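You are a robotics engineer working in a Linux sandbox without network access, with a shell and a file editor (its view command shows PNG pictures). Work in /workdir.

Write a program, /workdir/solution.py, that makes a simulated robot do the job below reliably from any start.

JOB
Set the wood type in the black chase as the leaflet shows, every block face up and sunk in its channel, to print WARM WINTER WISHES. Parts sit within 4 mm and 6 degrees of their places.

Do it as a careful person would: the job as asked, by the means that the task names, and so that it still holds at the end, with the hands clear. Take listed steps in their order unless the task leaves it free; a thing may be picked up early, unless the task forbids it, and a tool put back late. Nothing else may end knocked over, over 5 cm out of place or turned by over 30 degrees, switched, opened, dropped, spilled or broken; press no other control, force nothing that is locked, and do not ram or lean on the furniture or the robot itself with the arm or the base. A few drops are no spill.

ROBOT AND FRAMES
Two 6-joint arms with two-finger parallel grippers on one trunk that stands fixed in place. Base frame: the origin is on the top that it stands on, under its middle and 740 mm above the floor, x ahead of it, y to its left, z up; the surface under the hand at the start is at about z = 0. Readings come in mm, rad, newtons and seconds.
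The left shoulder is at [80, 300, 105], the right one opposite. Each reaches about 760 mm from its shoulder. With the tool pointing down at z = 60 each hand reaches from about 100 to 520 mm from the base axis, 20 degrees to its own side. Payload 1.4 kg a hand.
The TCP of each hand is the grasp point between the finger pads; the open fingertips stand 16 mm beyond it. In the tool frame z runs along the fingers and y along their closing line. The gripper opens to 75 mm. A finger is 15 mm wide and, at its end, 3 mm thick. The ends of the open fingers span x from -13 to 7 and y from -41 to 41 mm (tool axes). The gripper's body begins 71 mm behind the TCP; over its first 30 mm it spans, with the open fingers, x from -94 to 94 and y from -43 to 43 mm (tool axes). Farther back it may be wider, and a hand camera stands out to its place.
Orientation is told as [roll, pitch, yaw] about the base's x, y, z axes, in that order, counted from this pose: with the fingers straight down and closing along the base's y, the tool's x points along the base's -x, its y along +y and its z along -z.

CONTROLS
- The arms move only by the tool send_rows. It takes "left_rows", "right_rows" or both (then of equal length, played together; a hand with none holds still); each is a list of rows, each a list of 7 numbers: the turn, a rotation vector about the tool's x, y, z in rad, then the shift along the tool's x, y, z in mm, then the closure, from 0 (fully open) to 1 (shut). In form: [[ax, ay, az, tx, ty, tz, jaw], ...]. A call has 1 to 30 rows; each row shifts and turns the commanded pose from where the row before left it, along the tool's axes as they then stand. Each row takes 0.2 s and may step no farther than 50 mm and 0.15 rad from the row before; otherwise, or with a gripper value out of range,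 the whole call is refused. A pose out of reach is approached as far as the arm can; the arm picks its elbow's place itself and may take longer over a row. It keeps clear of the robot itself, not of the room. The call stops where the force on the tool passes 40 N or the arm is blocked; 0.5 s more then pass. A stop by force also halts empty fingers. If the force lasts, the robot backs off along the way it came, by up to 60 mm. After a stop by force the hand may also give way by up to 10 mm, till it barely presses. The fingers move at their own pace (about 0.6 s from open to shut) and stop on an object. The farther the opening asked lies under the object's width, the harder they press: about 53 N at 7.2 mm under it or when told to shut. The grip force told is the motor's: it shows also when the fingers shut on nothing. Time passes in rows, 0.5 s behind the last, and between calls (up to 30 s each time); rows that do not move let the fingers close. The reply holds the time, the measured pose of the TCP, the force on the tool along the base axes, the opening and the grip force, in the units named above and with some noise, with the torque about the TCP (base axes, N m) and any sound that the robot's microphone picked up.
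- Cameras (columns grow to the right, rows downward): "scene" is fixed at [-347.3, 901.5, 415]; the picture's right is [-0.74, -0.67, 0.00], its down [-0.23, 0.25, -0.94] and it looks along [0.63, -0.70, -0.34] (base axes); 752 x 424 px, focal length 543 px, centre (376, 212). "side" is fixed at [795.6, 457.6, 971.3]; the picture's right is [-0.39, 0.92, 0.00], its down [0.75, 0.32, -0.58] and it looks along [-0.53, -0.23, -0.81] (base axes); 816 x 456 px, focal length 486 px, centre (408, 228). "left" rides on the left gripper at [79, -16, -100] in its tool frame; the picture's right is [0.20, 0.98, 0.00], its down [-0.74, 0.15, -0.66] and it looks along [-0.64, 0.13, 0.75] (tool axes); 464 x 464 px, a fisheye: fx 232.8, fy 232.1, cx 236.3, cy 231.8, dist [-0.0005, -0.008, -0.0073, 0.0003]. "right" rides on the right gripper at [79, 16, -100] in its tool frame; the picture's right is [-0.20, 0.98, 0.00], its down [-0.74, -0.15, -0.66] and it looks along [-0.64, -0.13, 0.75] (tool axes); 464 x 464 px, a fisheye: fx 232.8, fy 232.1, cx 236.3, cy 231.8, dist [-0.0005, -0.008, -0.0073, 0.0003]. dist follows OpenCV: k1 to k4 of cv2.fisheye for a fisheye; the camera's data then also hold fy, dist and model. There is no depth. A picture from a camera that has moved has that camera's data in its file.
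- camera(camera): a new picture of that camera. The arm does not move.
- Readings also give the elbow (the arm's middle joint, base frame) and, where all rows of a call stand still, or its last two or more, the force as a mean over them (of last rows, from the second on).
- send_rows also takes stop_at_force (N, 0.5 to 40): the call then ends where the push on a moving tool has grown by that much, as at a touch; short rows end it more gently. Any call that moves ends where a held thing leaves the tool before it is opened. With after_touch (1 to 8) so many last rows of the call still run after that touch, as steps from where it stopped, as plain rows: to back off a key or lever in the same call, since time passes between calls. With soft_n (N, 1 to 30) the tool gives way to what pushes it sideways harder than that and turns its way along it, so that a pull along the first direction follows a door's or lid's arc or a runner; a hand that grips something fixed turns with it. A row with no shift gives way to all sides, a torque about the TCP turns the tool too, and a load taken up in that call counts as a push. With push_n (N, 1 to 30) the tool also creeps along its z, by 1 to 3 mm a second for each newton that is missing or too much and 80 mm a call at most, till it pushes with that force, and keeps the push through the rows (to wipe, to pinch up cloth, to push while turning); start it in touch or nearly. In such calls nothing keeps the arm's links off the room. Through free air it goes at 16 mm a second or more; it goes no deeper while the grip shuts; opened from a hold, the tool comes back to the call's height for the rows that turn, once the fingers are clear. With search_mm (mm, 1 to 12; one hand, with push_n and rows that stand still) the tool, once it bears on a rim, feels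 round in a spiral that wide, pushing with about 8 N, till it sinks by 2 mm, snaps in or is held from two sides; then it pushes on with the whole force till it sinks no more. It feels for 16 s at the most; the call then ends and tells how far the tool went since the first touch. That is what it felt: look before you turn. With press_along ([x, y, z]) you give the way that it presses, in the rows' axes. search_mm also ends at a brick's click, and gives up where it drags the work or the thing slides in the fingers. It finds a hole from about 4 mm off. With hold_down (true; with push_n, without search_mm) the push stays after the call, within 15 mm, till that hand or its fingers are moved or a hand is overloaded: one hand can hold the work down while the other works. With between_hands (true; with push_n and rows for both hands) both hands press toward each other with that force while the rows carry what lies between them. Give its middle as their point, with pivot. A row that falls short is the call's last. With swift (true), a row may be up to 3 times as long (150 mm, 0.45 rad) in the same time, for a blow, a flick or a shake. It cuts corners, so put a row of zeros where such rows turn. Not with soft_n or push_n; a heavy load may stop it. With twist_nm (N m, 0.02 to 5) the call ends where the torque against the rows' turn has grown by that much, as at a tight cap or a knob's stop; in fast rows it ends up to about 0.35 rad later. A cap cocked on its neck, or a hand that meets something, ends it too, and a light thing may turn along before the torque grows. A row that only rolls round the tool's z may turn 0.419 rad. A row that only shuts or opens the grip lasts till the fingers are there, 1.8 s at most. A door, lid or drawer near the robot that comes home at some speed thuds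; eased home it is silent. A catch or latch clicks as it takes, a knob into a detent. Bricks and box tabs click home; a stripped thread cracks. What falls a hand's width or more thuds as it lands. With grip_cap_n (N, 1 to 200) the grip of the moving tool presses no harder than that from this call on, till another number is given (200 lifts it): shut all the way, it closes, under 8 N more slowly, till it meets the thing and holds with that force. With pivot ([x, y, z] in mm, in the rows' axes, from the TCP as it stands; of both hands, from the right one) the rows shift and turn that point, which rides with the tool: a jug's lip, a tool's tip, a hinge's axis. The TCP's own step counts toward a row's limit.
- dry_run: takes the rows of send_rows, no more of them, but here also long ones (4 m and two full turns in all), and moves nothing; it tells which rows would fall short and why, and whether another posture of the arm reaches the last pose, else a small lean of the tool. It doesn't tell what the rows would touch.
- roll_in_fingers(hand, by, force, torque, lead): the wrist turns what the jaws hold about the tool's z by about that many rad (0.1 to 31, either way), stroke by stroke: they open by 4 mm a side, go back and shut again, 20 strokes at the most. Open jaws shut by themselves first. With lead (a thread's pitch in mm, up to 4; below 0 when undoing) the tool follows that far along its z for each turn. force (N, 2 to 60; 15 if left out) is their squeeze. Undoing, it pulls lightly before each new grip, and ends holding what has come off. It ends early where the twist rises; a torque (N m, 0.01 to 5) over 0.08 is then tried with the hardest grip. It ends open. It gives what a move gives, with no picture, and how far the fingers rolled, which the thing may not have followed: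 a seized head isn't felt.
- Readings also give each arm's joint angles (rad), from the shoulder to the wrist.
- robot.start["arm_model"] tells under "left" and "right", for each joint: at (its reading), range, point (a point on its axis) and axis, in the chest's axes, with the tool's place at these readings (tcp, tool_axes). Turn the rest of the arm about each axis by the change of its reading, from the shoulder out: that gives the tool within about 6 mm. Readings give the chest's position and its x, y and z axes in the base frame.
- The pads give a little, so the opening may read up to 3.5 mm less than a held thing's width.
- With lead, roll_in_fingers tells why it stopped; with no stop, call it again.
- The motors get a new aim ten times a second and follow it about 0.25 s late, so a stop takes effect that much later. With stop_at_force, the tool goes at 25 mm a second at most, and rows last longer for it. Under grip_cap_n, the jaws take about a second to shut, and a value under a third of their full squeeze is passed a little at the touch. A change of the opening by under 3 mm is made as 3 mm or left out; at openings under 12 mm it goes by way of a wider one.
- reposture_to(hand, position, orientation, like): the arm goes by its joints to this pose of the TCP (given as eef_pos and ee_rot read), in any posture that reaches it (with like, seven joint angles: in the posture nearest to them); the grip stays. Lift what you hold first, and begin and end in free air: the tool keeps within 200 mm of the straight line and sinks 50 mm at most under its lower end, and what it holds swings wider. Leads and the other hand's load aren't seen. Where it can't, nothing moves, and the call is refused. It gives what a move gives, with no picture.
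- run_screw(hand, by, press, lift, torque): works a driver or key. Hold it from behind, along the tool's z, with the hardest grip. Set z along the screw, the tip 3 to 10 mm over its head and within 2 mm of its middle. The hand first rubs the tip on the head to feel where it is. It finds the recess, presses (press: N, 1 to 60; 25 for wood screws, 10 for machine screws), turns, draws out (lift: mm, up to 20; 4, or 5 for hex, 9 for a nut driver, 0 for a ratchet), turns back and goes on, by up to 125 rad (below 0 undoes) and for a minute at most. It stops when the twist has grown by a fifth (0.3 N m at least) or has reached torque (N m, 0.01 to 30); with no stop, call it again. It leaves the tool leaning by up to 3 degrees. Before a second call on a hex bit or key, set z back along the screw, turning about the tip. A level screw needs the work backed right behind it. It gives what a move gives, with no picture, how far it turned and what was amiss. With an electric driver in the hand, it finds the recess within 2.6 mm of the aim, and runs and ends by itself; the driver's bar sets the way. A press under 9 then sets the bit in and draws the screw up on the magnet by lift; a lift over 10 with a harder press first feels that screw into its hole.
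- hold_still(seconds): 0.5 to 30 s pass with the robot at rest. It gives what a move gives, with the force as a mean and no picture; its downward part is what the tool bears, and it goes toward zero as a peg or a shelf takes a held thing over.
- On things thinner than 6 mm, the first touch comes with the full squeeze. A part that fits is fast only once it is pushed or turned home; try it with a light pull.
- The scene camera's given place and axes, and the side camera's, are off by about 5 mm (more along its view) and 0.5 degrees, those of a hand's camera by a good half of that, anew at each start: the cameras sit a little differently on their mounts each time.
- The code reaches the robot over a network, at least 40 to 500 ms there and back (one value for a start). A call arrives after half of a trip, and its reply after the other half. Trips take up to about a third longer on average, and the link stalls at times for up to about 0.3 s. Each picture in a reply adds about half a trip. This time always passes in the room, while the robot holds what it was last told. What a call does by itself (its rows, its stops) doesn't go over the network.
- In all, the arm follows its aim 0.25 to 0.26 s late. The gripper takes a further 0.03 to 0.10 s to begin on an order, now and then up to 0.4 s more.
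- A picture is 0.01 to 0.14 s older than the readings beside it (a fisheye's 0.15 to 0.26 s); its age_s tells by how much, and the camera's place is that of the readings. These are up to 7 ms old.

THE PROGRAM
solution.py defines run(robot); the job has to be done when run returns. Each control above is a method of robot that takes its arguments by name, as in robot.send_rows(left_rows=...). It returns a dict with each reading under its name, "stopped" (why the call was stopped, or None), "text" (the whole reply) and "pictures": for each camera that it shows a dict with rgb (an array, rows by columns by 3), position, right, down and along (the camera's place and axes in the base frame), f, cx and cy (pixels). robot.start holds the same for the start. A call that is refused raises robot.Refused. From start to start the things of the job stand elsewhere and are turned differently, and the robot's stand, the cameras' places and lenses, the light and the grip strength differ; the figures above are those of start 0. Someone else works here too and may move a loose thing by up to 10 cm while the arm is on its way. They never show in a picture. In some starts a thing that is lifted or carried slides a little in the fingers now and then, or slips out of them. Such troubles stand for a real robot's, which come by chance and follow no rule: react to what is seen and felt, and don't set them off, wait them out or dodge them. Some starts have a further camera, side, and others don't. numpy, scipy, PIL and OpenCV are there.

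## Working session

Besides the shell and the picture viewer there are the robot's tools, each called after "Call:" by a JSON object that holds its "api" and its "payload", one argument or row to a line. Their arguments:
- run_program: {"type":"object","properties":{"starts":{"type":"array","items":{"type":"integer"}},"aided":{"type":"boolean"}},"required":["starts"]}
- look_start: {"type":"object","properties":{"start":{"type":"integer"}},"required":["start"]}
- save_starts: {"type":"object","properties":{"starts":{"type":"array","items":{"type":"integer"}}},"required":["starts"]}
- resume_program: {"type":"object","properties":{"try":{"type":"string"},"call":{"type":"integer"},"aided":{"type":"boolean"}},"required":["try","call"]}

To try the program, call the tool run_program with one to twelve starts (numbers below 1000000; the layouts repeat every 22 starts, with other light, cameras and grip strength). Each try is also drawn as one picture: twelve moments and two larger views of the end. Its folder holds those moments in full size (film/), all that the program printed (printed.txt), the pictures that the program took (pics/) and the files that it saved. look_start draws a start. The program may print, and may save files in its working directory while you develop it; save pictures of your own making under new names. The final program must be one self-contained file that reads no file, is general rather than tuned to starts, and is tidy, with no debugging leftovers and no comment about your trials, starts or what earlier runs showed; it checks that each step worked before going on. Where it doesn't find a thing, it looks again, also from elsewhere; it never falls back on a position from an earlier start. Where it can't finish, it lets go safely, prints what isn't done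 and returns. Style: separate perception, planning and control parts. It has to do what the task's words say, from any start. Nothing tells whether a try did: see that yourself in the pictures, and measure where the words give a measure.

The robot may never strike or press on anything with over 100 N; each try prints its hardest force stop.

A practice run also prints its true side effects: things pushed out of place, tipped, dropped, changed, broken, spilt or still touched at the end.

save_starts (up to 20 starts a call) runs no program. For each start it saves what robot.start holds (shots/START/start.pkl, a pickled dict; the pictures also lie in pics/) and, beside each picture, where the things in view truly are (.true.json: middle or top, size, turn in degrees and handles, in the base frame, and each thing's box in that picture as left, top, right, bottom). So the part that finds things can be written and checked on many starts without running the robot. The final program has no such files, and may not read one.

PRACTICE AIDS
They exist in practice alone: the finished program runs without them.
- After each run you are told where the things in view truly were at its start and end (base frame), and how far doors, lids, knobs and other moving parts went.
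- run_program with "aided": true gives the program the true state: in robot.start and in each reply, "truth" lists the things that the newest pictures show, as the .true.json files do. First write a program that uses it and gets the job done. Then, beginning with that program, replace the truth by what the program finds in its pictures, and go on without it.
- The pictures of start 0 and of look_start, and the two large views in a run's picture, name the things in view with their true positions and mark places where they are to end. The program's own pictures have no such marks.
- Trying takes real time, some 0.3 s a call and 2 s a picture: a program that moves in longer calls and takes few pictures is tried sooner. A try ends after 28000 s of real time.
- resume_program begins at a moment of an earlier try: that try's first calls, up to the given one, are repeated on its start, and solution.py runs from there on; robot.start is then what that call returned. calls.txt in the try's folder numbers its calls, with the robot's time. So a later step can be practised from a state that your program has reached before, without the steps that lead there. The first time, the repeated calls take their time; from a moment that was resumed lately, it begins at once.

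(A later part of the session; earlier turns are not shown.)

```bash
cd /workdir; cat src/d_fit.py src/e_edges.py
```

```text
# ======================================================================================
# Perception
# ======================================================================================

class Lens:
    """The fisheye of a hand camera."""

    def __init__(self, picture):
        self.focal = np.array([picture["f"], picture["fy"]])
        self.centre = np.array([picture["cx"], picture["cy"]])
        self.distortion = np.r_[np.asarray(picture["dist"])[::-1], 1.0]
        self.size = np.array(picture["rgb"].shape[1::-1])
        offsets = (np.stack(np.meshgrid(*map(np.arange, self.size)), -1) - self.centre) / self.focal
        angle = radius = norm(offsets, axis=-1, keepdims=True) + 1e-9
        for _ in range(5):
            angle = radius / np.polyval(self.distortion, angle ** 2)
        self.rays = np.concatenate([offsets * np.sin(angle) / radius, np.cos(angle)], -1)

    def project(self, points):
        radius = np.hypot(points[..., :1], points[..., 1:2]) + 1e-9
        angle = np.minimum(np.arctan2(radius, points[..., 2:]), 1.6)
        return points[..., :2] * (angle * np.polyval(self.distortion, angle ** 2) / radius) * self.focal + self.centre


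@dataclass(eq=False)
class View:
    """A picture of a hand camera."""
    side: str
    lens: Lens
    image: np.ndarray
    clear: np.ndarray  # 1 where the picture shows the room, 0 where it shows the hand
    joints: np.ndarray  # as read
    pose: np.ndarray  # of the camera, as well as it is known

    def pixels(self, points):
        return self.lens.project((points - self.pose[:3, 3]) @ self.pose[:3, :3])

    def shows(self, points):
        return sample(self.clear, self.pixels(points)) > 0.99


def sample(image, pixels, interpolation=cv2.INTER_LINEAR):
    """The image's values at these pixels; 0 outside it."""
    flat = np.float32(pixels).reshape(-1, 2)
    padded = np.pad(flat, ((0, 256 - len(flat) % 256), (0, 0))).reshape(-1, 256, 2)
    values = cv2.remap(image, padded, None, interpolation).reshape((-1,) + image.shape[2:])
    return values[:len(flat)].reshape(pixels.shape[:-1] + image.shape[2:])


def blur(image, sigma):
    return cv2.GaussianBlur(image, (0, 0), sigma) if sigma else image


# ---- Blocks: draw the block as the camera would see it, compare, and adjust its pose ----

BACKDROP, END, FLANK, UNDERSIDE, SHOULDER, WALL, FACE = range(7)
FINE = 4  # drawing is done this much finer than the picture
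SOFTNESS = 0.7  # of the pictures, in pixels
SHADOW_WIDTH = {True: 10.0, False: 4.0}  # of the soft edges of shadows in mm, on the table and under the hand
CAREFUL = (2.5, 2.5, 1.5, 1.5, 1.5, 0.7, 0.7, 0.7, 0, 0, 0)  # added blur, round by round


class Sort:
    """One kind of block. Its frame: origin in the middle, x along the line, y to the letter's head, z face up."""

    def __init__(self, name):
        self.name = name
        self.width, ink, outlines = TYPE_CASE[name]
        self.is_border = name == "="
        self.depth = BORDER_DEPTH if self.is_border else LINE_DEPTH
        self.half = np.array([self.width, self.depth, TYPE_HEIGHT]) / 2
        self.outlines = [np.reshape(outline, (-1, 2)) for outline in outlines]
        self.glyph = [spaced(np.insert(outline, 2, self.half[Z], 1), 9, closed=True) for outline in self.outlines]
        foot = self.half * [(1, 1, -1), (-1, 1, -1), (-1, -1, -1), (1, -1, -1)]
        top = foot + (0, 0, TYPE_HEIGHT - RELIEF)
        self.corners = np.vstack([foot, foot * (1, 1, -1)])
        faces = [(UNDERSIDE, (0, 0, -1), foot), (SHOULDER, (0, 0, 1), top)]
        for i, normal in enumerate([(0, 1, 0), (-1, 0, 0), (0, -1, 0), (1, 0, 0)]):
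            faces.append((END if i % 2 else FLANK, normal, [top[i], top[i - 3], foot[i - 3], foot[i]]))
        self.faces = [(part, np.array(normal), spaced(corners, 9, closed=True)) for part, normal, corners in faces]
        self.colours = np.array([TABLE_GREY, SHADED_WOOD, SHADED_WOOD, PALE_WOOD, PALE_WOOD, SHADED_WOOD, ink])

    def draw(self, lens, pose, corner, size):
        """How much of each pixel of a window each part of the block covers; the pose is in the camera's frame."""
        def trace(points):
            return np.int32(np.round(((lens.project(carry(pose, points)) - corner + 0.5) * FINE - 0.5) * 8))

        eye = inv(pose)[:3, 3]
        parts = np.zeros(size[::-1] * FINE, np.uint8)
        for part, normal, outline in self.faces:
            if normal @ (eye - outline[0]) > 0:
                cv2.fillPoly(parts, [trace(outline)], part, shift=3)
        if eye[Z] > self.half[Z]:
            ends = [(trace(outline - (0, 0, RELIEF)), trace(outline)) for outline in self.glyph]
            for level in (0, 0.25, 0.5, 0.75, 1):
                layer = [np.int32(low + (high - low) * level) for low, high in ends]
                cv2.fillPoly(parts, layer, FACE if level == 1 else WALL, shift=3)
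        cover = [cv2.resize(cv2.compare(parts, part, cv2.CMP_EQ), tuple(size), interpolation=cv2.INTER_AREA)
                 for part in range(len(self.colours))]
        return np.dstack(cover) / np.float32(255)


SORTS = {name: Sort(name) for name in TYPE_CASE}


@dataclass
class Sighting:
    """A thing's pose in the frame of a camera."""
    view: View
    relative: np.ndarray
    covariance: np.ndarray  # of a step in the thing's frame
    misfit: float
    sort: Sort = None
    share: float = 1.0  # how much of the thing the picture shows

    @property
    def pose(self):
        return self.view.pose @ self.relative


def compare_block(view, sort, relative, softening, on_table):
    """The block as drawn, in the colours and shade that fit best, and its difference from the picture.

    Off the table only its top is drawn, among whatever colours the picture shows round that.
    """
    outline = view.lens.project(carry(relative, np.vstack([face[2] for face in sort.faces])))
    margin = 4 + 2 * softening if on_table else 7 + 3 * softening
    corner = np.clip(outline.min(0) - margin, 0, view.lens.size).astype(int)
    size = np.clip(outline.max(0) + margin + 1, 0, view.lens.size).astype(int) - corner
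    if size.min() < 8:
        return None
    window = np.s_[corner[1]:corner[1] + size[1], corner[0]:corner[0] + size[0]]
    cover = blur(sort.draw(view.lens, relative, corner, size), np.hypot(SOFTNESS, softening))
    image, clear = blur(view.image[window], softening), blur(view.clear[window], softening) > 0.9
    wanted, ground = cover[..., BACKDROP] < 0.98, 0
    if not on_table:
        around = cover[..., :SHOULDER].sum(-1, keepdims=True)
        outside = np.float32(around > 0.97) * clear[..., None]
        near = blur(outside, 1 + softening)
        ground = around * blur(image * outside, 1 + softening) / (near[..., None] + 1e-6)
        wanted, clear = around[..., 0] < 0.9, clear & ((around[..., 0] < 0.03) | (near > 0.005))
        cover[..., :SHOULDER] = 0
    used, image = wanted & clear, image - ground
    if used.sum() < 60:
        return None
    weight, shade = np.float32(used), np.ones(used.shape + (1,), np.float32)
    reach = max(SHADOW_WIDTH[on_table] * view.lens.focal[0] / norm(relative[:3, 3]), 4 * softening)
    for _ in range(2):
        basis = (cover * shade)[used]
        weighted = basis.T * weight[used]
        colours = np.linalg.solve(weighted @ basis + 2 * np.eye(len(sort.colours)),
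                                  weighted @ image[used] + 2 * sort.colours)
        flat = cover @ np.float32(colours)
        shade = ((blur(weight * (flat * image).sum(-1), reach) + 1e-3)
                 / (blur(weight * (flat * flat).sum(-1), reach) + 1e-3))[..., None]
        contrast = norm(colours[SHOULDER]) * 0.7
        difference = (flat * shade - image) / contrast
        weight = np.float32(used / (1 + (difference ** 2).sum(-1) / 0.15 ** 2))
    oddness = norm(chroma(colours) - chroma(sort.colours), axis=1)[[SHOULDER, FACE]].max()
    dullness = max(0.0, 0.7 * ink_contrast(sort.colours) - ink_contrast(colours))
    misfit = np.sqrt((difference[used] ** 2).sum(-1).mean()) + dullness + max(0.0, oddness - 0.12)
    drawn = (flat * shade + ground) / contrast
    return drawn, difference, weight, view.lens.rays[window], misfit, used.sum() / wanted.sum()


def ink_contrast(colours):
    return norm(colours[SHOULDER] - colours[FACE]) / norm(colours[SHOULDER])


def chroma(colours):
    return colours / np.maximum(colours.sum(-1, keepdims=True), 1e-3)


def fit_block(view, sort, guess, leeway, on_table=True, rounds=CAREFUL):
    """Sighting of a block near a guessed pose, from which it may differ by the leeway (a step in its own frame)."""
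    start = relative = inv(view.pose) @ guess
    prior = np.diag(1 / np.square(leeway))
    for softening in rounds:
        compared = compare_block(view, sort, relative, softening, on_table)
        if compared is None:
            return None
        drawn, difference, weight, rays, misfit, share = compared
        used = weight > 0
        eye, rays = inv(relative)[:3, 3], rays[used] @ relative[:3, :3]
        high = sort.half - (0, 0, RELIEF / 2)
        points = np.clip(eye + rays * box_crossing(eye, rays, -sort.half, high)[0][:, None], -sort.half, high)
        flow = pixel_flow(view.lens, relative, points)
        down, right = (slope[used][..., None] for slope in np.gradient(drawn, axis=(0, 1)))
        jacobian = -(right * flow[:, None, 0] + down * flow[:, None, 1]).reshape(-1, 6)
        weighted = jacobian.T * np.repeat(weight[used], 3) / 0.15 ** 2 / (3 + 8 * softening ** 2)
        information = weighted @ jacobian
        pull = weighted @ difference[used].ravel() + prior @ to_step(inv(start) @ relative)
        relative = relative @ to_pose(-np.linalg.solve(information + prior, pull))
    return Sighting(view, relative, inv(information + prior / 100), misfit, sort, share)


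def pixel_flow(lens, relative, points):
    """How the pixels of a thing's points move with a step of the thing: an array of points x 2 x 6."""
    seen = carry(relative, points)
    pixels = lens.project(seen)
    flow = np.stack([(lens.project(seen + 0.01 * axis) - pixels) / 0.01 for axis in relative[:3, :3].T], -1)
    return np.concatenate([flow, np.cross(points[:, None], flow)], -1)


# ---- The chase and the fingers: slide their known edges onto the picture's ----

DARKER, LESS_WARM, LESS_RED = (-1 / 3, -1 / 3, -1 / 3), (-1, 0, 1), (-1, 1, 0)
BRIGHTER, UNSEEN = (1 / 3, 1 / 3, 1 / 3), (0, 0, 0)


class Edges:
    """Points on straight edges, with the change of colour that is met on stepping outward over each."""

    def __init__(self, segments, spacing):
        """A segment: start, end, outward direction, change where the wall under it shows, change where it does not."""
        rows = []
        for start, end, *rest in segments:
            start, end = np.array(start, float), np.array(end, float)
            count = max(2, round(norm(end - start) / spacing))
            rows += [(start + (end - start) * (i + 0.5) / count, (end - start) / norm(end - start), *rest)
                     for i in range(count)]
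        self.points, self.along, self.outward, self.onto_wall, self.onto_ground = (
            np.array(column, float) for column in zip(*rows))

    def find(self, view, relative, reach, blockers):
        """Which points are found, at which pixels, the outward directions there, and how many were looked for."""
        eye = inv(relative)[:3, 3]
        pixels, ahead, outside = (view.lens.project(carry(relative, self.points + step))
                                  for step in (0, self.along, self.outward))
        along = (ahead - pixels) / norm(ahead - pixels, axis=1, keepdims=True)
        across = along[:, ::-1] * (-1, 1)
        across *= np.sign(((outside - pixels) * across).sum(1, keepdims=True))
        wall_shows = ((eye - self.points) * self.outward).sum(1, keepdims=True) > 0.15 * abs(eye[Z])
        for pose, half in blockers:
            wall_shows |= box_distance(self.points + 4 * self.outward, pose, half)[:, None] < 0
        change = np.where(wall_shows, self.onto_wall, self.onto_ground)
        steps = np.arange(-reach - 1, reach + 1.1, 0.5)
        strip = (pixels[:, None, None] + across[:, None, None] * steps[:, None, None]
                 + along[:, None, None] * np.array([-1, 0, 1])[:, None])
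        sought = change.any(1) & (sample(view.clear, strip).min((1, 2)) > 0.99)
        for pose, half in blockers:
            ends = carry(inv(pose), np.vstack([self.points - self.outward, eye]))
            enter, leave = box_crossing(ends[:-1], ends[-1] - ends[:-1], -half, half)
            sought &= (enter > leave) | (leave < 0)
        profile = np.einsum("psc,pc->ps", sample(view.image, strip, cv2.INTER_CUBIC).mean(2), change)
        slope = cv2.GaussianBlur(profile[:, 2:] - profile[:, :-2], (5, 1), 1)
        peak = slope.argmax(1)
        inner = np.clip(peak, 1, slope.shape[1] - 2)
        before, top, after = (slope[np.arange(len(peak)), inner + k] for k in (-1, 0, 1))
        offset = steps[inner + 1] + 0.25 * (before - after) / np.minimum(before - 2 * top + after, -1e-9)
        found = sought & (peak == inner) & (top > 0.015)
        return found, (pixels + across * offset[:, None])[found], across[found], sought.sum()

    def fit(self, view, guess, leeway, reaches, blockers=()):
        """Sighting near a guessed pose in the camera's frame. Blockers are boxes in the thing's frame."""
        relative, prior = guess, np.diag(1 / np.square(leeway))
        for reach in reaches:
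            found, pixels, across, sought = self.find(view, relative, reach, blockers)
            if found.sum() < 20:
                return None
            for _ in range(4):
                error = ((view.lens.project(carry(relative, self.points[found])) - pixels) * across).sum(1)
                jacobian = np.einsum("pk,pkj->pj", across, pixel_flow(view.lens, relative, self.points[found]))
                weighted = jacobian.T / ((reach / 6) ** 2 + error ** 2)
                information = weighted @ jacobian
                pull = weighted @ error + prior @ to_step(inv(guess) @ relative)
                relative = relative @ to_pose(-np.linalg.solve(information + prior, pull))
        return Sighting(view, relative, inv(information + prior / 100), 1 - (np.abs(error) < 0.8).sum() / sought,
                        share=sought / len(self.points))


def chase_edges():
    segments = []
    (length, breadth), end = CHASE_OUTSIDE, CHASE_INSIDE[Y]
    near, far, half = RED_MARK
    for sign in (1, -1):
        for low, high in RAILS:
            segments += [((x, 10 - end, 0), (x, end - 10, 0), (out, 0, 0), DARKER, LESS_WARM)
                         for x, out in ((sign * low, -sign), (sign * high, sign))]
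            segments += [((x, y, 0), (x + sign * 7, y, 0), (0, np.sign(y), 0), LESS_WARM, LESS_WARM)
                         for x in (sign * (low + 3), sign * (high - 10)) for y in (end, -end)]
        segments += [((near + 2, sign * half, 0), (far - 2, sign * half, 0), (0, sign, 0), LESS_RED, LESS_RED),
                     ((10 - length, sign * breadth, 0), (length - 10, sign * breadth, 0), (0, sign, 0), UNSEEN, BRIGHTER)]
    segments += [((x, 5 - half, 0), (x, half - 5, 0), (out, 0, 0), LESS_RED, LESS_RED) for x, out in ((near, -1), (far, 1))]
    return Edges(segments, 6)


def finger_points(points, opening):
    """A finger's points in the tool's frame, for either finger."""
    return [np.add(points, (0, opening / 2, 0)) * (1, sign, 1) for sign in (1, -1)]


def finger_edges():
    segments = []
    for line, outward in ((FINGER_BACK, 1), (FINGER_HEEL, -1)):
        for points, sign in zip(finger_points(line, FULL_OPENING), (1, -1)):
            segments += [(a, b, (0, sign * outward, 0), BRIGHTER, BRIGHTER) for a, b in zip(points, points[1:])]
    return Edges(segments, 2.5)


CHASE_EDGES, FINGER_EDGES = chase_edges(), finger_edges()


def sight_chase(view, guess, blocks=(), leeway=(1, 1, 0.7, 0.003, 0.003, 0.003), reaches=(9, 6, 4, 3)):
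    """Sighting of the chase near a guessed pose, or None."""
    blockers = [(inv(guess) @ block.pose, block.sort.half + 1.5) for block in blocks]
    found = CHASE_EDGES.fit(view, inv(view.pose) @ guess, leeway, reaches, blockers)
    return found if found and found.misfit < 0.25 and found.share > 0.15 else None


def sight_fingers(views, mount):
    """Sighting of the open fingers, which alone stay put through the pictures of a hand."""
    image = np.float32(np.percentile([view.image for view in views], 70, axis=0))
    still = View(views[0].side, views[0].lens, image, np.ones_like(views[0].clear), None, mount)
    found = FINGER_EDGES.fit(still, inv(mount), (3, 3, 4, 0.005, 0.005, 0.005), (9, 6, 4, 3, 2))
    return found if found and found.misfit < 0.3 else None
```

```bash
cd /workdir; cat src/g_search.py; cat src/b_glyphs_tail.py; head -c 900 src/b_glyphs.py
```

```text
# ---- Searching a picture for the chase, the leaflet and blocks ----

def in_sight(view_pose, points, boxes):
    """Whether no box stands between the camera and the points."""
    free = np.ones(points.shape[:-1], bool)
    for pose, half in boxes:
        local = (points - pose[:3, 3]) @ pose[:3, :3]
        enter, leave = box_crossing(local, (inv(pose) @ view_pose)[:3, 3] - local, -half, half)
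        free &= (enter > leave) | (leave < 0) | (enter > 1)
    return free


class Overhead:
    """A picture as if taken from straight above a level plane; rows run along x, columns along y."""

    def __init__(self, view, height, pitch, radius, boxes=()):
        self.view, self.height, self.pitch = view, height, pitch
        steps = np.arange(-radius, radius, pitch)
        self.points = np.stack(np.broadcast_arrays(view.pose[0, 3] + steps[:, None], view.pose[1, 3] + steps, height), -1)
        pixels = view.pixels(self.points)
        self.known = (sample(view.clear, pixels) > 0.99) & (np.hypot(steps[:, None], steps) < radius)
        self.known[self.known] = in_sight(view.pose, self.points[self.known], boxes)
        self.image = sample(blur(view.image, 0.6), pixels) + 0.02
        self.grey = self.bare = self.woody = np.zeros_like(self.known)
        self.contrast = np.zeros_like(self.image)
        grey = self.known & (norm(chroma(self.image) - chroma(np.array(TABLE_GREY)), axis=-1) < 0.06)
        if grey.sum() > 100:
            table = np.median(self.image[grey], axis=0)
            light = self.image.sum(-1) / table.sum()
            self.woody = self.known & (contrast_to(table * light[..., None], self.image)[..., 1] > 0.2) & (light > 0.3)
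            self.grey = (self.known & (norm(chroma(self.image) - chroma(table), axis=-1) < 0.035) & (light > 0.5)
                         & (light < 1.45))
            self.bare = self.grey & (blur(np.float32(self.woody), 8 / pitch) < 0.02)
            weight = np.float32(self.bare)
            light = (blur(weight * light, 25 / pitch) + 0.02) / (blur(weight, 25 / pitch) + 0.02)
            self.contrast = contrast_to(table * light[..., None], self.image) * self.known[..., None]

    def on_table(self, pose, half):
        """Whether the table's grey lies round a box."""
        ring = carry(pose, spaced((half + 16) * [(1, 1, 0), (-1, 1, 0), (-1, -1, 0), (1, -1, 0)], 6, closed=True))
        grey, known = (sample(np.float32(mask), self.cells(ring)).sum() for mask in (self.grey, self.known))
        return grey > 0.55 * known

    def cells(self, points):
        """Column and row of points of the plane."""
        return (points[..., :2] - self.points[0, 0, :2])[..., ::-1] / self.pitch

    def stencil(self, radius):
        """Offsets, in the plane, of the cells of a square template."""
        cells = int(radius / self.pitch)
        return np.stack(np.meshgrid(*[np.arange(-cells, cells + 1) * self.pitch] * 2, indexing="ij"), -1)


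def contrast_to(ground, colours):
    """How much brighter, yellower and redder than the ground colours are."""
    return np.float32((np.divide(colours, ground) - 1) @ np.array([[0.33, 0, 1], [0.33, 1.5, -1], [0.33, -1.5, 0]]))


def search_chase(view):
    """The best sighting of the chase anywhere in a picture, or None."""
    plan = Overhead(view, CHASE_TOP, 3, 480)
    warm, red = np.clip(plan.contrast[..., 1] / 0.5, 0, 1), np.clip(plan.contrast[..., 2] / 0.4 - 1, 0, 1)
    warm = np.float32((warm - 0.3) * plan.known)
    guesses = []
    for angle in np.radians(np.arange(-24, 25, 3)):
        x, y = np.moveaxis(plan.stencil(160) @ turn(Z, angle)[:2, :2], -1, 0)
        inside = (np.abs(x) < CHASE_OUTSIDE[X]) & (np.abs(y) < CHASE_OUTSIDE[Y])
        rails = sum((np.abs(x) > low) & (np.abs(x) < high) for low, high in RAILS) * (np.abs(y) < CHASE_INSIDE[Y])
        mark = (x > RED_MARK[0]) & (x < RED_MARK[1]) & (np.abs(y) < RED_MARK[2])
        score = (cv2.filter2D(warm, -1, np.float32(rails - 0.3 * inside), borderType=cv2.BORDER_CONSTANT)
                 + cv2.filter2D(red, -1, np.float32(3 * mark), borderType=cv2.BORDER_CONSTANT))
        guesses.append((score.max(), angle, plan.points.reshape(-1, 3)[score.argmax()]))
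    _, angle, place = max(guesses, key=lambda guess: guess[0])
    spacing = RAILS[1][0] - RAILS[0][0]
    found = [sight_chase(view, shift(*place) @ turn(Z, angle) @ shift(k * spacing), leeway=(15,) * 3 + (0.07,) * 3,
                         reaches=(14, 12, 9, 6, 4, 3)) for k in (-1, 0, 1)]
    return min((sighting for sighting in found if sighting and sighting.share > 0.4 and sighting.misfit < 0.15),
               key=lambda sighting: sighting.misfit, default=None)


def search_leaflet(views, chase):
    """The pose of the leaflet behind the chase, from the white margin at its foot and sides, or None."""
    sheet, rim = turn(Y, LEAFLET_LEAN), 4
    across, up = np.linspace(-0.95, 0.95, 24) * LEAFLET_HALF_WIDTH, np.linspace(6, 110, 12)
    inner = [carry(sheet, [(0, y, rim) for y in across] + [(0, s * (LEAFLET_HALF_WIDTH - rim), z) for s in (1, -1) for z in up])]
    outer = [[(-rim, y, 0) for y in across], carry(sheet, [(0, s * (LEAFLET_HALF_WIDTH + rim), z) for s in (1, -1) for z in up])]
    points = np.vstack(inner + outer)
    whiteness = [np.float32(np.log(view.image.min(-1) + 0.02)) for view in views]
    best = np.array([CHASE_OUTSIDE[X] + 45, 0, 0])
    for reach in ((45, 80, 0.15), (8, 12, 0.03)):
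        trials = best + np.stack(np.meshgrid(*[np.linspace(-r, r, 19) for r in reach]), -1).reshape(-1, 3)
        poses = levelled(chase, 0) @ shift(trials[:, 0], trials[:, 1]) @ turn(Z, trials[:, 2])
        placed = carry(poses, points).reshape(len(trials), 2, -1, 3)
        step, count = 0, 0
        for view, white in zip(views, whiteness):
            pixels = view.pixels(placed)
            seen = sample(view.clear, pixels).min(1) > 0.99
            step = step + seen * np.clip(-np.diff(sample(white, pixels), axis=1)[:, 0] / 0.3, -1, 1)
            count = count + seen
        score = (step / (count + 0.5)).mean(1)
        best = trials[score.argmax()]
    return poses[score.argmax()] if score.max() > 0.4 else None


class LetterStencils:
    """The letters and the star at all headings, as they stand out from the table in an Overhead, at several slants."""

    PITCH, CELLS, REACH = 2.0, 17, 12  # a cell's size; in cells, half a stencil and how far round it is tried
    HEIGHT, EYE, SLANTS = TYPE_HEIGHT - 1, 200.0, np.array([0.1, 0.35, 0.6, 0.85, 1.1])

    def __init__(self):
        self.kinds = [(sort, angle) for sort in SORTS.values() if not sort.is_border for angle in
                      np.radians(np.arange(0, 180 if sort.name in EITHER_WAY_UP + NEARLY_EITHER_WAY_UP else 360, 12))]
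        self.stencils = [np.array([self.draw(sort, angle, slant).ravel() for sort, angle in self.kinds])
                         for slant in self.SLANTS]

    def project(self, points):
        return points[..., 1::-1] * (self.EYE / self.PITCH) / -points[..., 2:]

    def draw(self, sort, angle, slant):
        pose = shift(slant * self.EYE, 0, TYPE_HEIGHT / 2 - self.HEIGHT - self.EYE) @ turn(Z, angle)
        corner = np.array([0, slant * (self.EYE - self.HEIGHT / 2) / self.PITCH]) - self.CELLS
        cover = blur(sort.draw(self, pose, corner, np.full(2, 2 * self.CELLS + 1)), 0.7)
        stencil = cover @ contrast_to(TABLE_GREY, sort.colours) * 0.8
        return stencil - stencil.mean((0, 1)) * (1, 0, 0)

    def guesses(self, plan, wanted):
        """For each place that looks like a block, the likeliest poses of each sort."""
        wood, groups = blur(np.float32(plan.woody & wanted), 8 / plan.pitch), []
        while wood.max() > 0.06 and len(groups) < 30:
            place = plan.points.reshape(-1, 3)[wood.argmax()]
            group = self.guesses_at(plan, place)
            wood[norm(plan.points - place, axis=-1) < 20] = 0
            if group and all(norm((group[0][1] - other[0][1])[:2, 3]) > 15 for other in groups):
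                wood[box_distance(plan.points, group[0][1], group[0][0].half) < 22] = 0
                groups.append(group)
        return groups

    def guesses_at(self, plan, place):
        ray = place - plan.view.pose[:3, 3]
        level = np.abs(self.SLANTS - np.hypot(*ray[:2]) / -ray[Z]).argmin()
        frame = shift(*place) @ turn(Z, np.arctan2(ray[Y], ray[X]))
        steps = np.arange(-self.CELLS - self.REACH, self.CELLS + self.REACH + 1) * self.PITCH
        points = carry(frame, np.stack(np.broadcast_arrays(steps[:, None], steps, 0), -1))
        patches = np.lib.stride_tricks.sliding_window_view(sample(plan.contrast, plan.cells(points)),
                                                           (2 * self.CELLS + 1,) * 2 + (3,))
        stencils = np.float32(self.stencils[level])
        score = 2 * patches.reshape(-1, stencils.shape[1]) @ stencils.T - (stencils ** 2).sum(1)
        if score.max() < 2:
            return []
        middles = points[self.CELLS:-self.CELLS, self.CELLS:-self.CELLS].reshape(-1, 3)
        middles = middles + frame[:3, X] * self.SLANTS[level] * self.HEIGHT / 2 - (0, 0, self.HEIGHT - TYPE_HEIGHT / 2)
        score[norm(middles - middles[score.max(1).argmax()], axis=1) > 14] = -np.inf
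        group = []
        for kind in np.argsort(-score.max(0)):
            sort, angle = self.kinds[kind]
            pose = shift(*middles[score[:, kind].argmax()]) @ turn(Z, heading(frame) + angle)
            tried = [other for other_sort, other in group if other_sort is sort]
            if len(tried) < 2 and all(pose[:3, X] @ other[:3, X] < 0.8 for other in tried):
                group.append((sort, pose))
        return group[:8]


STENCILS = LetterStencils()


def greenness(colours):
    """1 for the diamonds' green, 0 for wood, ink and table."""
    return np.clip((chroma(colours) @ (-1, 1, 0) - 0.04) / 0.05, 0, 1)


def border_guesses(plan, wanted):
    """For each row of green diamonds, the pose of a border."""
    green = (greenness(plan.image) > 0.5) & wanted & plan.known & (blur(np.float32(plan.woody), 2) > 0.03)
    count, labels = cv2.connectedComponents(cv2.dilate(np.uint8(green), np.ones((6, 6))))
    groups = []
    for label in range(1, count):
        points = plan.points[(labels == label) & green][:, :2]
        if len(points) > 30:
            middle = points.mean(0)
            along = np.linalg.svd(points - middle, full_matrices=False)[2][0]
            phase = np.angle(np.exp(2j * np.pi * ((points - middle) @ along) / DIAMOND_PITCH).sum())
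            pose = (shift(*middle + along * phase / (2 * np.pi) * DIAMOND_PITCH, TYPE_HEIGHT / 2)
                    @ turn(Z, np.arctan2(along[1], along[0])))
            groups.append([(SORTS["="], count_diamonds(plan.view, pose)[0])])
    return groups


def count_diamonds(view, pose):
    """A border's pose moved by whole diamonds to where its row ends, and whether an end shows."""
    places, shifts = np.arange(-12, 13), np.array(sorted(range(-6, 7), key=abs))
    points = carry(pose, [(place * DIAMOND_PITCH, 0, TYPE_HEIGHT / 2) for place in places])
    steep = (points - view.pose[:3, 3]) @ -pose[:3, Z] > 0.45 * norm(points - view.pose[:3, 3], axis=1)
    present = (greenness(sample(blur(view.image, 1), view.pixels(points))) - 0.5) * view.shows(points) * steep
    score = np.where(np.abs(places - shifts[:, None]) <= 5, 1, -1) @ present - 0.03 * np.abs(shifts)
    return pose @ shift(shifts[score.argmax()] * DIAMOND_PITCH), np.diff(np.sort(score)[-2:])[0] > 0.6


FINE_FIT, GOOD_FIT, POOR_FIT, SHADED_FIT = 0.1, 0.15, 0.22, 0.28
LYING = (5, 5, 4, 0.03, 0.03, 0.15)  # leeway for a block that lies flat


def identify(view, guesses, on_table=True):
    """The sighting that fits best of these sorts and poses, or None, and whether it leaves no doubt of the sort."""
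    found = []
    for rounds, keep in (((2.0, 1.5, 1.0), 4), ((0.7, 0), 4)):
        found = [fit_block(view, sort, pose, LYING, on_table, rounds) for sort, pose in guesses]
        found = sorted((sighting for sighting in found if sighting), key=lambda sighting: sighting.misfit)[:keep]
        guesses = [(sighting.sort, sighting.pose) for sighting in found]
    if not found or found[0].misfit > 1.5 * POOR_FIT:
        return None, False
    best = sight_block(view, found[0].sort, found[0].pose, on_table)
    if best is None:
        return None, False
    rival = min((other.misfit for other in found if other.sort is not best.sort), default=1)
    enough = count_diamonds(view, best.pose)[1] if best.sort.is_border else best.share > 0.7
    return best, best.misfit < GOOD_FIT and enough and rival > 1.25 * best.misfit


def mistaken(sighting):
    """Whether a block on the table is of another sort than it was sighted as."""
    view, place = sighting.view, sighting.pose[:3, 3]
    plan = Overhead(view, STENCILS.HEIGHT, 2, 1.3 * (view.pose[2, 3] - STENCILS.HEIGHT))
    guesses = [] if sighting.sort.is_border else STENCILS.guesses_at(plan, np.r_[place[:2], STENCILS.HEIGHT])
    rival, sure = identify(view, guesses)
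    return (rival is not None and rival.sort is not sighting.sort and box_distance(place, rival.pose, rival.sort.half) < 0
            and (sure or rival.misfit < 0.8 * sighting.misfit))


def sight_block(view, sort, guess, on_table=True, leeway=LYING):
    """Sighting of a block of this sort near a guessed pose, the right way up if that is a close call, or None."""
    found = fit_block(view, sort, guess, leeway, on_table)
    if found and sort.is_border:
        found = fit_block(view, sort, count_diamonds(view, found.pose)[0], leeway, on_table, (0.7, 0, 0))
    if found and on_table and sort.name in NEARLY_EITHER_WAY_UP:
        other = fit_block(view, sort, found.pose @ turn(Z, np.pi), leeway, on_table, (0.7, 0, 0))
        found = other if other and other.misfit < 0.97 * found.misfit else found
    return found if found and found.misfit < (POOR_FIT if on_table else SHADED_FIT) and found.share > 0.3 else None


def sight_loosely(view, sort, guess, leeway, slips):
    """Sighting of a block off the table, or None.

    It is taken to lean as guessed, unless another lean, or a slip by one of these steps, fits clearly better.
    """
    steady = sight_block(view, sort, guess, False, np.multiply(leeway, (1, 1, 1, 0.04, 0.04, 1)))
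    poses = [guess]
    if steady is None or steady.misfit > GOOD_FIT:
        trials = [fit_block(view, sort, guess @ to_pose(np.array(slip, float)), leeway, False, CAREFUL[:6]) for slip in slips]
        poses += [trial.pose for trial in sorted(filter(None, trials), key=lambda trial: trial.misfit)[:2]]
    found = [steady] + [sight_block(view, sort, pose, False, leeway) for pose in poses]
    return min(filter(None, found), key=lambda trial: trial.misfit * (0.85 if trial is steady else 1), default=None)


def face_guesses(view, sort, height, wanted):
    """Level poses at which the face of a block of this sort may lie, at about this height; wanted tells where to look."""
    plan = Overhead(view, height, 1.5, 1.3 * (view.pose[2, 3] - height))
    face = np.zeros(np.int32(sort.half[1::-1] * 8), np.float32)
    cv2.fillPoly(face, [np.int32((outline + sort.half[:2]) * 4) for outline in sort.outlines], 1)
    face, light, known = blur(face, 4), np.log(plan.image[..., 0] + plan.image[..., 1]), np.float32(plan.known)
    best, angles = np.zeros(light.shape), np.zeros(light.shape)
    for angle in np.arange(0, np.pi * (1 if sort.name in EITHER_WAY_UP else 2), 3.5 / norm(sort.half[:2])):
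        local = plan.stencil(norm(sort.half[:2])) @ turn(Z, angle)[:2, :2]
        inside = np.float32((np.abs(local) < sort.half[:2] - 0.7).all(-1))
        ink = sample(face, (local + sort.half[:2]) * 4)
        ink = (ink - np.average(ink, weights=inside)) * inside
        count, total, squares, match = (cv2.filter2D(image * known, -1, kernel, borderType=cv2.BORDER_CONSTANT) for
                                        image, kernel in ((1, inside), (light, inside), (light ** 2, inside), (light, ink)))
        spread = np.maximum(squares - total ** 2 / np.maximum(count, 1), 0) + 0.01 * inside.sum()
        score = -match / np.sqrt(spread) / norm(ink) * (count > 0.9 * inside.sum())
        best, angles = np.maximum(best, score), np.where(score > best, angle, angles)
    best, guesses = best * wanted(plan.points), []
    while best.max() > 0.35 and len(guesses) < 5:
        place = plan.points.reshape(-1, 3)[best.argmax()]
        guesses.append(shift(*place) @ turn(Z, angles.flat[best.argmax()]) @ shift(z=-sort.half[Z]))
        best[norm(plan.points - place, axis=-1) < 8] = 0
    return guesses
EITHER_WAY_UP = "=*I"
NEARLY_EITHER_WAY_UP = "HNS"

# A leaflet's frame: origin in the middle of its foot, facing -x.
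LEAFLET_HALF_WIDTH, LEAFLET_LENGTH, LEAFLET_LEAN, LEAFLET_FOOTING = 210.0, 305.0, 0.51, 190.0

# The bench in the chase's frame: the stretch that belongs to this job, and what stands at the next workplace.
WORKPLACE = ((-345.0, 345.0), (-570.0, 520.0))
NEXT_LEAFLET = (52.0, 698.0)
NEXT_THINGS = (((110, 275), (458, 570), 32), ((120, 265), (472, 556), 115), ((90, 220), (620, 830), 50))  # x, y, height

# The robot's trunk in the base frame: the feet of the mast and of the arms as boxes, the posts on them as balls.
FEET = (((-41, 41), (-41, 41), (0, 50)), ((26, 94), (199, 401), (0, 61)), ((26, 94), (-401, -199), (0, 61)))
POSTS = [(-0.18 * z, 0, z, 28) for z in range(40, 400, 25)] + [(60, y, z, 48) for y in (300, -300) for z in (50, 81, 105)]

OTHER = {"left": "right", "right": "left"}

# The hand, in the tool's frame. A finger's points: x, distance out from its pad, z.
FINGER_BACK = ((8.0, 1.9, 12), (7.9, 4.9, -4), (8.1, 6.6, -14), (8.1, 19.1, -44))
FINGER_HEEL = ((-6.45, -0.7, 9), (-14.7, -0.7, 0), (-41.6, 1.1, -30))
FINGER_REST = ((7.5, 0, 16), (7.5, 1.5, 16), (-1, 0, 16), (-1, 1.5, 16), (8, 0, -20), (8, 25, -54), (8, 25, -66),
               (8, 0, -66), (-70, 1, -62), (-70, 25, -62))
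FULL_OPENING = 75.0
PINCH = np.array([1.0, 0.0, 11.0])  # the middle of the pads' hold on a block

# Balls that fill the left arm, as x, y, z, radius: upper arm, forearm, wrist (each in its joint's frame), hand, finger.
LINK_BALLS = {1: [(0, 0, z, 42) for z in (0, 53, 106, 159, 212, 264)],
              2: [(-60, 0, z, 42) for z in (40, 90, 140, 190)] + [(-60, 0, 245, 47)],
              4: [(0, 0, -35, 38), (0, 0, 0, 36), (0, 0, 40, 36), (-52, 0, 0, 38), (-80, 0, 0, 40)]}
HAND_BALLS = ([(x, y, -82, 21) for x in (-76, -44, -12) for y in (-27, 0, 27)]
              + [(87, -17, -109, 22), (52, -10, -118, 16), (15, -4, -127, 18)])
FINGER_BALLS = [(3, 0, 11, 5), (-2, 1, -6, 10), (-4, 5, -27, 13), (-24, 2, -26, 10), (-4, 12, -52, 17), (-32, 8, -50, 16),
                (-58, 5, -55, 13), (-82, 3, -59, 11)]
# The type as seen from above: width, ink, and the outlines of the face as x, y, x, y, ...
TYPE_CASE = {
    "=": (190, GREEN, [np.add(((-7.20, 0), (0, 6.40), (7.20, 0), (0, -6.40)), (17.00 * k, 0)) for k in range(-5, 6)]),
    "*": (22, RED, [(0, 15.4, 2.6, 3.5, 10, 0, 2.6, -3.5, 0, -15.4, -2.6, -3.5, -10, 0, -2.6, 3.5)]),
    "A": (30, BLACK, [(-6.3, 15.5, 6.3, 15.5, 12.4, -9.5, 13.9, -9.5, 13.9, -15.5, 1.4, -15.5, 1.4, -9.5, 3.4, -9.5,
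          2.8, -6, -2.2, -6, -2.6, -9.5, -0.6, -9.5, -0.6, -15.5, -13.9, -15.5, -13.9, -9.5, -12.6, -9.5), (0.5, 7,
          2.1, -1.5, -1.2, -1.5)]),
    "E": (26, BLACK, [(-12.2, 15.5, 12.2, 15.5, 12.2, 9.5, 10.2, 9.5, 10.2, -9.5, 12.2, -9.5, 12.2, -15.5, -12.2,
          -15.5, -12.2, -2.6, -4.4, -2.6, -4, -8.5, 0.2, -8.5, 0.2, -2.4, -3, -2, -3, 2.8, 0.2, 3.2, 0.2, 8.5, -4,
          8.5, -4.4, 3.6, -12.2, 3.6)]),
    "H": (31, BLACK, [(2.5, 2.7, 2.
```

```bash
cd /workdir; cat src/f_calib.py; ls dev; cat dev/trace.py dev/build.py dev/tr.py dev/lg.sh dev/ins.py
```

```text
# ---- What the readings mean: each arm's errors, found from the things that its camera sees ----

class ArmModel:
    """Where a hand and its camera truly are for given joint readings."""

    BASE, OFFSETS, MOUNT = slice(0, 6), slice(6, 12), slice(12, 18)
    LEEWAY = np.r_[(6.0,) * 3, (0.015,) * 3, (0.015,) * 3, (0.04,) * 3, (2.0, 2.0, 4.0), (0.005,) * 3]

    def __init__(self, side, picture, tool):
        self.side = side
        self.chain = Chain(1 if side == "left" else -1)
        self.lens = Lens(picture)
        self.told_mount = inv(tool) @ told_pose(picture)
        self.fingers = None  # their sighting
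        self.set_errors(np.zeros(len(self.LEEWAY)))

    def set_errors(self, errors):
        self.errors = errors
        self.base = shift(*self.chain.root) @ to_pose(errors[self.BASE]) @ shift(*-self.chain.root)
        self.offsets = errors[self.OFFSETS]
        self.mount = self.told_mount @ to_pose(errors[self.MOUNT])

    def tool(self, joints):
        return self.base @ self.chain.tool(joints + self.offsets)

    def camera(self, joints):
        return self.tool(joints) @ self.mount

    def joints(self, tool):
        return self.chain.joints(inv(self.base) @ tool) - self.offsets

    def twists(self, joints):
        return adjoint(self.base) @ self.chain.twists(joints + self.offsets)

    def error_twists(self, joints):
        """Per error (columns), the step of the base frame that it gives the camera."""
        return np.hstack([adjoint(self.base @ shift(*self.chain.root)), self.twists(joints),
                          adjoint(self.camera(joints))])

    def view(self, picture, opening):
        joints = self.chain.joints(told_pose(picture) @ inv(self.told_mount))
        return View(self.side, self.lens, np.float32(picture["rgb"]) / 255, self.clear_of_hand(opening), joints,
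                    self.camera(joints))

    def clear_of_hand(self, opening, for_held=False):
        """1 for the pixels in which neither the hand nor the lens's rim hides the room, or a thing between the fingers."""
        rays = self.lens.rays @ self.mount[:3, :3].T
        hidden = np.uint8((self.lens.rays[..., Z] < 0.495) | (-rays[..., X] > 1.55 * rays[..., Z]))
        for finger in finger_points(FINGER_BACK + FINGER_HEEL + FINGER_REST, opening):
            if not for_held or self.mount[1, 3] * np.sign(finger[:, Y].mean()) > opening / 2 + 2:
                outline = self.lens.project(carry(inv(self.mount), finger))
                cv2.fillConvexPoly(hidden, cv2.convexHull(np.int32(outline.round())), 1)
        rim = 5 if self.fingers else 15
        return np.float32(1 - cv2.dilate(hidden, cv2.getStructuringElement(cv2.MORPH_ELLIPSE, (rim, rim))))


def told_pose(picture):
    pose = shift(*picture["position"])
    pose[:3, :3] = Rotation.from_matrix(np.transpose([picture[axis] for axis in ("right", "down", "along")])).as_matrix()
    return pose


def calibrate(models, landmarks):
    """Adjust the arms' errors and the places of things that lie flat till they agree with all sightings."""
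    count = len(ArmModel.LEEWAY)
    span = {side: slice(i * count, (i + 1) * count) for i, side in enumerate(models)}
    first = count * len(models)
    prior = np.r_[np.tile(ArmModel.LEEWAY, len(models)), np.tile((1e3, 1e3, 10), len(landmarks))] ** -2.0
    for tolerance in (1e4, 300, 30, 15, 15):
        errors = np.concatenate([model.errors for model in models.values()] + [np.zeros(3 * len(landmarks))])
        information, pull = np.diag(prior), prior * errors
        equations = []
        for side, model in models.items():
            if model.fingers:
                jacobian = np.zeros((6, len(prior)))
                jacobian[:, span[side]][:, model.MOUNT] = -adjoint(model.mount)
                equations.append((jacobian, to_step(inv(model.mount @ model.fingers.relative)), model.fingers.covariance))
        for i, landmark in enumerate(landmarks):
            inward = adjoint(inv(landmark.pose))
            for sighting in landmark.sightings:
                model, joints = models[sighting.view.side], sighting.view.joints
                twists = inward @ model.error_twists(joints)
                jacobian = np.zeros((6, len(prior)))
                jacobian[:, span[model.side]] = -twists
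                jacobian[:, first + 3 * i:first + 3 * i + 3] = np.eye(6)[:, [0, 1, 5]]
                play = twists[:, model.OFFSETS] * 0.002
                noise = 5 * sighting.covariance + play @ play.T + np.diag([0.05] * 3 + [0] * 3)
                equations.append((jacobian, to_step(inv(model.camera(joints) @ sighting.relative) @ landmark.pose), noise))
        for jacobian, error, noise in equations:
            weight = inv(noise)
            weight /= 1 + error @ weight @ error / tolerance
            information += jacobian.T @ weight @ jacobian
            pull += jacobian.T @ weight @ error
        step = -np.linalg.solve(information, pull)
        for side, model in models.items():
            model.set_errors(model.errors + step[span[side]])
        for landmark, (x, y, angle) in zip(landmarks, step[first:].reshape(-1, 3)):
            landmark.pose = landmark.pose @ shift(x, y) @ turn(Z, angle)

blockfit.py
build.py
chase_xy.pkl
chasefit.py
dry_sets.pkl
ed.py
explib.py
f1.py
f2.py
finger.pkl
fit12.pkl
g1.py
g2.py
g3.py
geo.py
glyph0.pkl
glyphs0.py
h1.py
h2.py
h3.py
h4.py
h5.py
h6.py
h7.py
i1.py
ins.py
j1.py
k1.py
k2.py
k3.py
kin.py
last_solution.py
lg.sh
m1.py
n1.py
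n2.py
n3.py
n4.py
o1.txt
o2.txt
obs12.pkl
obs12b.pkl
p1.py
plot.py
q1.py
q2.py
q3.py
q4.py
q5.py
r1.py
r2.py
r3.py
r4.py
r5.py
r6.py
s1.py
s2.py
s3.py
s4.py
s5.py
s6.py
s7.py
s8.py
s9.py
sight009.pkl
sol.py
t1.py
t2.py
t3.py
t4.py
t5.py
t6.py
t7.py
t8.py
t9.py
tr.py
trace.py
u1.py
u2.py
u3.py
u4.py
views12.pkl
wglyph.py
x1.py
x2.py


# ---------------- practice-only tracing ----------------
import pickle as _pk, time as _tm, functools as _ft, traceback as _tb
np.set_printoptions(linewidth=220, suppress=True, precision=2)
_F = open("log.txt", "w"); _D = []; _S = dict(calls=0, t=0.0, pics=0, truth=None)
def _out(*a): print("%4d %6.1f" % (_S["calls"], _S["t"]), *a, file=_F, flush=True)
def _p(T): return None if T is None else "(%.1f %.1f %.1f | %.1f %.1f %.1f)" % (*T[:3, 3], *np.degrees(Rotation.from_matrix(T[:3, :3]).as_euler("xyz")))
def _wrap(owner, name, after=None, before=None):
    f = owner[name] if isinstance(owner, dict) else getattr(owner, name)
    static = not isinstance(owner, dict) and isinstance(owner.__dict__.get(name), staticmethod)
    @_ft.wraps(f)
    def g(*a, **k):
        if before: before(*a, **k)
        r = f(*a, **k)
        if after: after(r, *a, **k)
        return r
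    if isinstance(owner, dict): owner[name] = g
    else: setattr(owner, name, staticmethod(g) if static else g)
class _Robot:
    def __init__(s, r): s.r = r; s.start = r.start; s.Refused = r.Refused
    def __getattr__(s, n):
        def call(**k):
            rd = getattr(s.r, n)(**k); _S["calls"] += 1; _S["t"] = rd.get("time_s", _S["t"])
            if n == "camera": _S["pics"] += 1
            if n == "dry_run":
                _S["calls"] -= _DRY
                if "every row" not in rd["text"]: _out("DRY", rd["text"][:220])
                return rd
            _S["last"] = rd
            if rd.get("stopped") or "out of reach" in rd["text"]: _out("STOP", rd.get("stopped"), rd["text"][:300].replace("\n", " "))
            else:
                odd = [l for l in rd["text"].split("\n") if l.strip() and not re.match(r"(left|right|time|chest|truth|picture)[ _a-z]*:", l)]
                key = re.sub(r"[-\d.]+", "", " ".join(odd))[:60]
                _S.setdefault("odd", Counter())[key] += 1
                if odd and _S["odd"][key] <= 6: _out("TEXT", " | ".join(odd)[:250])
            return rd
        return call
_G = globals(); _DRY = 0
def _look(v, arm):
    v.call = _S["calls"]
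    _D.append(("view", _S["calls"], arm.side, _S["last"]["pictures"][arm.side], arm.opening, arm.model.errors.copy(), _S["last"].get("truth")))
_wrap(Arm, "look", _look)
def _follow(r, arm, path, rest=1, touches=False):
    e = arm.tool[:3, 3] - arm.model.tool(path[-1])[:3, 3]
    _D.append(("move", _S["calls"], arm.side, path[-1].copy(), arm.joints.copy(), arm.command.copy(), arm.pulling.copy(), touches))
    _out("   mv", arm.side[0], len(path), arm.tool[:3, 3].round(), "err", e.round(1), ((arm.joints - path[-1]) * 1e3).round().astype(int), "F", _S["last"][arm.side + "_force"], "w", arm.opening, "T" if touches else "")
_wrap(Arm, "follow", _follow)
_wrap(Arm, "set_opening", lambda r, arm, o: _out("   open", o, arm.opening))
_wrap(_G, "search_chase", lambda r, v: _out("search_chase", r and (round(r.misfit, 2), round(r.share, 2), _p(r.pose))))
_wrap(_G, "sight_fingers", lambda r, v, m: _out("fingers", r and (round(r.misfit, 2), to_step(inv(m) @ inv(r.relative)))))
_wrap(_G, "search_leaflet", lambda r, v, c, *a: _out("leaflet", r is not None and _p(inv(c) @ r)))
_wrap(Survey, "calibrate", lambda r, s: _out("calib", _p(s.bench.chase.pose), [(m.errors * np.tile([1, 1, 1, 1e3, 1e3, 1e3], 3) * np.r_[[1] * 6, [1e3] * 3, [1] * 9]).round().astype(int) for m in s.models.values()]))
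def _study(r, b, v, m=None):
    if m is None: _out("study", "".join(k.sort.name + ("" if k.sure else "?") for k in b.blocks), "missing", "".join(s.name * n for s, n in b.missing().items()), "doubt", round(b.doubt.sum()))
_wrap(Bench, "study", _study)
_wrap(_G, "mistaken", lambda r, s: r and _out("MISTAKEN", s.sort.name, round(s.misfit, 3), _p(s.pose)), lambda s: None)
_wrap(Arm, "anchor", lambda r, a: _out("   anchor", a.side, ((a.joints - a.command) * 1e3).round()))
_wrap(Bench, "lose", lambda r, b, k: _out("LOSE", k.sort.name, _p(k.pose)))
def _begin(r, s):
    for k in s.bench.blocks: _out("block", k.sort.name, k.sure, _p(k.pose), len(k.sightings), np.round([x.misfit for x in k.sightings], 2))
_wrap(Survey, "begin", _begin)
def _plan(T, p, slot): _out("PLAN", slot.name, T and (T.side, "set" if T.slot else "regrip", round(T.cost, 1), _p(T.block.pose), "->", _p(T.goal), "grip", _p(T.grip.approach)))
_wrap(Planner, "next_transfer", _plan)
def _sb(r, v, sort, guess, *a, **k):
    if _S.get("quiet"): return
    _out("  sight", sort.name, r and (round(r.misfit, 3), round(r.share, 2), _p(inv(guess) @ r.pose)))
    _D.append(("block", v.call if hasattr(v, "call") else _S["calls"], sort.name, r and r.relative, r and r.misfit, a, inv(v.pose) @ guess))
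_wrap(_G, "sight_block", _sb)
_wrap(Bench, "study", lambda *a: _S.update(quiet=False), lambda *a: _S.update(quiet=True))
def _sc(r, v, g, *a, **k):
    if "reaches" in k: return
    _out("  chase", r and (round(r.misfit, 2), round(r.share, 2), _p(inv(g) @ r.pose)))
    _D.append(("chase", v.call, r and r.relative, inv(v.pose) @ g, [(b.sort.name, inv(v.pose) @ b.pose) for b in (a[0] if a else [])]))
_wrap(_G, "sight_chase", _sc)
_wrap(Compositor, "bring", lambda r, s, arm, T: _out("  held", T.block.sort.name, r[1], _p(_S["hold"] @ inv(T.hold)), "nominal", _p(T.grip.hold @ inv(T.hold))), lambda s, arm, T: _S.update(hold=T.hold))
_wrap(Compositor, "inspect", lambda r, s, slot, b: _out("SET", slot.name, _p(inv(slot.pose(slot.packed)) @ inv(s.bench.chase.pose) @ b.pose)))
_wrap(Compositor, "justify", None, lambda *a: _out("JUSTIFY"))
def _proof(r, s):
    _out("PROOF", r)
    for slot in s.bench.slots: _out("  form", slot.name, slot.block and _p(inv(slot.pose()) @ inv(s.bench.chase.pose) @ slot.block.pose))
_wrap(Compositor, "proof", _proof, lambda *a: _out("PROOFING"))
_wrap(Survey, "search_again", None, lambda *a: _out("SEARCH AGAIN"))
_wrap(Compositor, "recover", None, lambda *a: _out("SETBACK", _tb.format_exc().strip().split("\n")[-1]))
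_run = run
def run(robot):
    t = _tm.process_time()
    try: _run(_Robot(robot))
    except BaseException: _out(_tb.format_exc()); raise
    finally:
        _out("END cpu", round(_tm.process_time() - t), "pics", _S["pics"]); _pk.dump(_D, open("trace.pkl", "wb"))
import glob,sys
txt=''.join(open(f).read() for f in sorted(glob.glob('/workdir/src/*.py')))
open('/workdir/dev/sol.py','w').write(txt)
if 'trace' in sys.argv: open('/workdir/solution.py','w').write(txt+open('/workdir/dev/trace.py').read()+''.join(open(a).read() for a in sys.argv[2:]))
if 'final' in sys.argv: open('/workdir/solution.py','w').write(txt)
import geo,pickle,glob,time
from sol import *
np.set_printoptions(linewidth=200,suppress=True,precision=2)
def load(run):
    "views by call"
    d=sorted(glob.glob(f'/workdir/runs/{run}*'),key=len)[0]; D=pickle.load(open(d+'/trace.pkl','rb'))
    V={}; models={}
    for e in D:
        if e[0]=='view':
            _,call,side,pic,op,err=e[:6]
            if side not in models:
                st=geo.start(12); m=ArmModel(side,st['pictures'][side],read_pose(st,side)); m.lens=Lens(pic); models[side]=m
            V[call]=e
    last={e[2]:e[5] for e in V.values()}
    for s,m in models.items(): m.set_errors(last[s]); m.fingers=True
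    return D,models,{c:models[e[2]].view(e[3],e[4]) for c,e in V.items()}
def show(v): return (np.clip(v.image,0,1)*255).astype(np.uint8).copy()
#!/bin/bash
# usage: lg.sh rundir [from_call] [to_call] [grep -v pattern]
awk -v a=${2:-0} -v b=${3:-99999} '($1+0>=a && $1+0<=b) || $1!~/^[0-9]+$/' $(ls -d /workdir/runs/$1* | awk "{print length, \$0}" | sort -n | head -1 | cut -d" " -f2)/log.txt | grep -v "${4:-ZZZZ}" | sed 's/np.float[0-9]*//g; s/array//g; s/  */ /g' | cut -c1-${W:-200}
import sys,re,glob
import numpy as np
run=sys.argv[1]; tot=0; bad=0
for d in sorted(glob.glob(f'/workdir/runs/{run}*')):
    L=open(d+'/log.txt').read().split('\n'); name=None; rec=None
    for i,l in enumerate(L):
        m=re.search(r'PLAN (.*?) \(\'(\w+)\', \'(\w+)\'.*grip\', \'\((.*)\)',l)
        if m: name=m[1]; kind=m[3]; grip=m[4].split('|')[1]
        if 'nominal' in l and kind=='set':
            held=l.split('nominal')[1]; mv=[]
            for k in L[i+1:i+12]:
                m=re.search(r'mv (\w) (\d+) \[.*?\] err \[(.*?)\] \[(.*?)\] F',k)
                if m: mv.append((m[1],int(m[2]),np.array(m[3].split(),float),np.array(m[4].split(),int)))
                elif 'open' in k or 'held' in k: break
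            ent=[j for j,x in enumerate(mv) if x[1]>=14]
            if not ent: continue
            j=ent[0]; tot+=1; fail=mv[j][2][2]>=3; bad+=fail
            if fail or np.abs(mv[0][2]).max()>float(sys.argv[2]): print(d[-2:],l[:4],'FAIL' if fail else '    ',name[:11].ljust(11),mv[0][0],'down',mv[0][2],mv[j-1][2] if j>1 else '','enter',mv[j][2],'tilt',grip.split()[1],re.sub(r'\s+',' ',held))
print(tot,bad)
```

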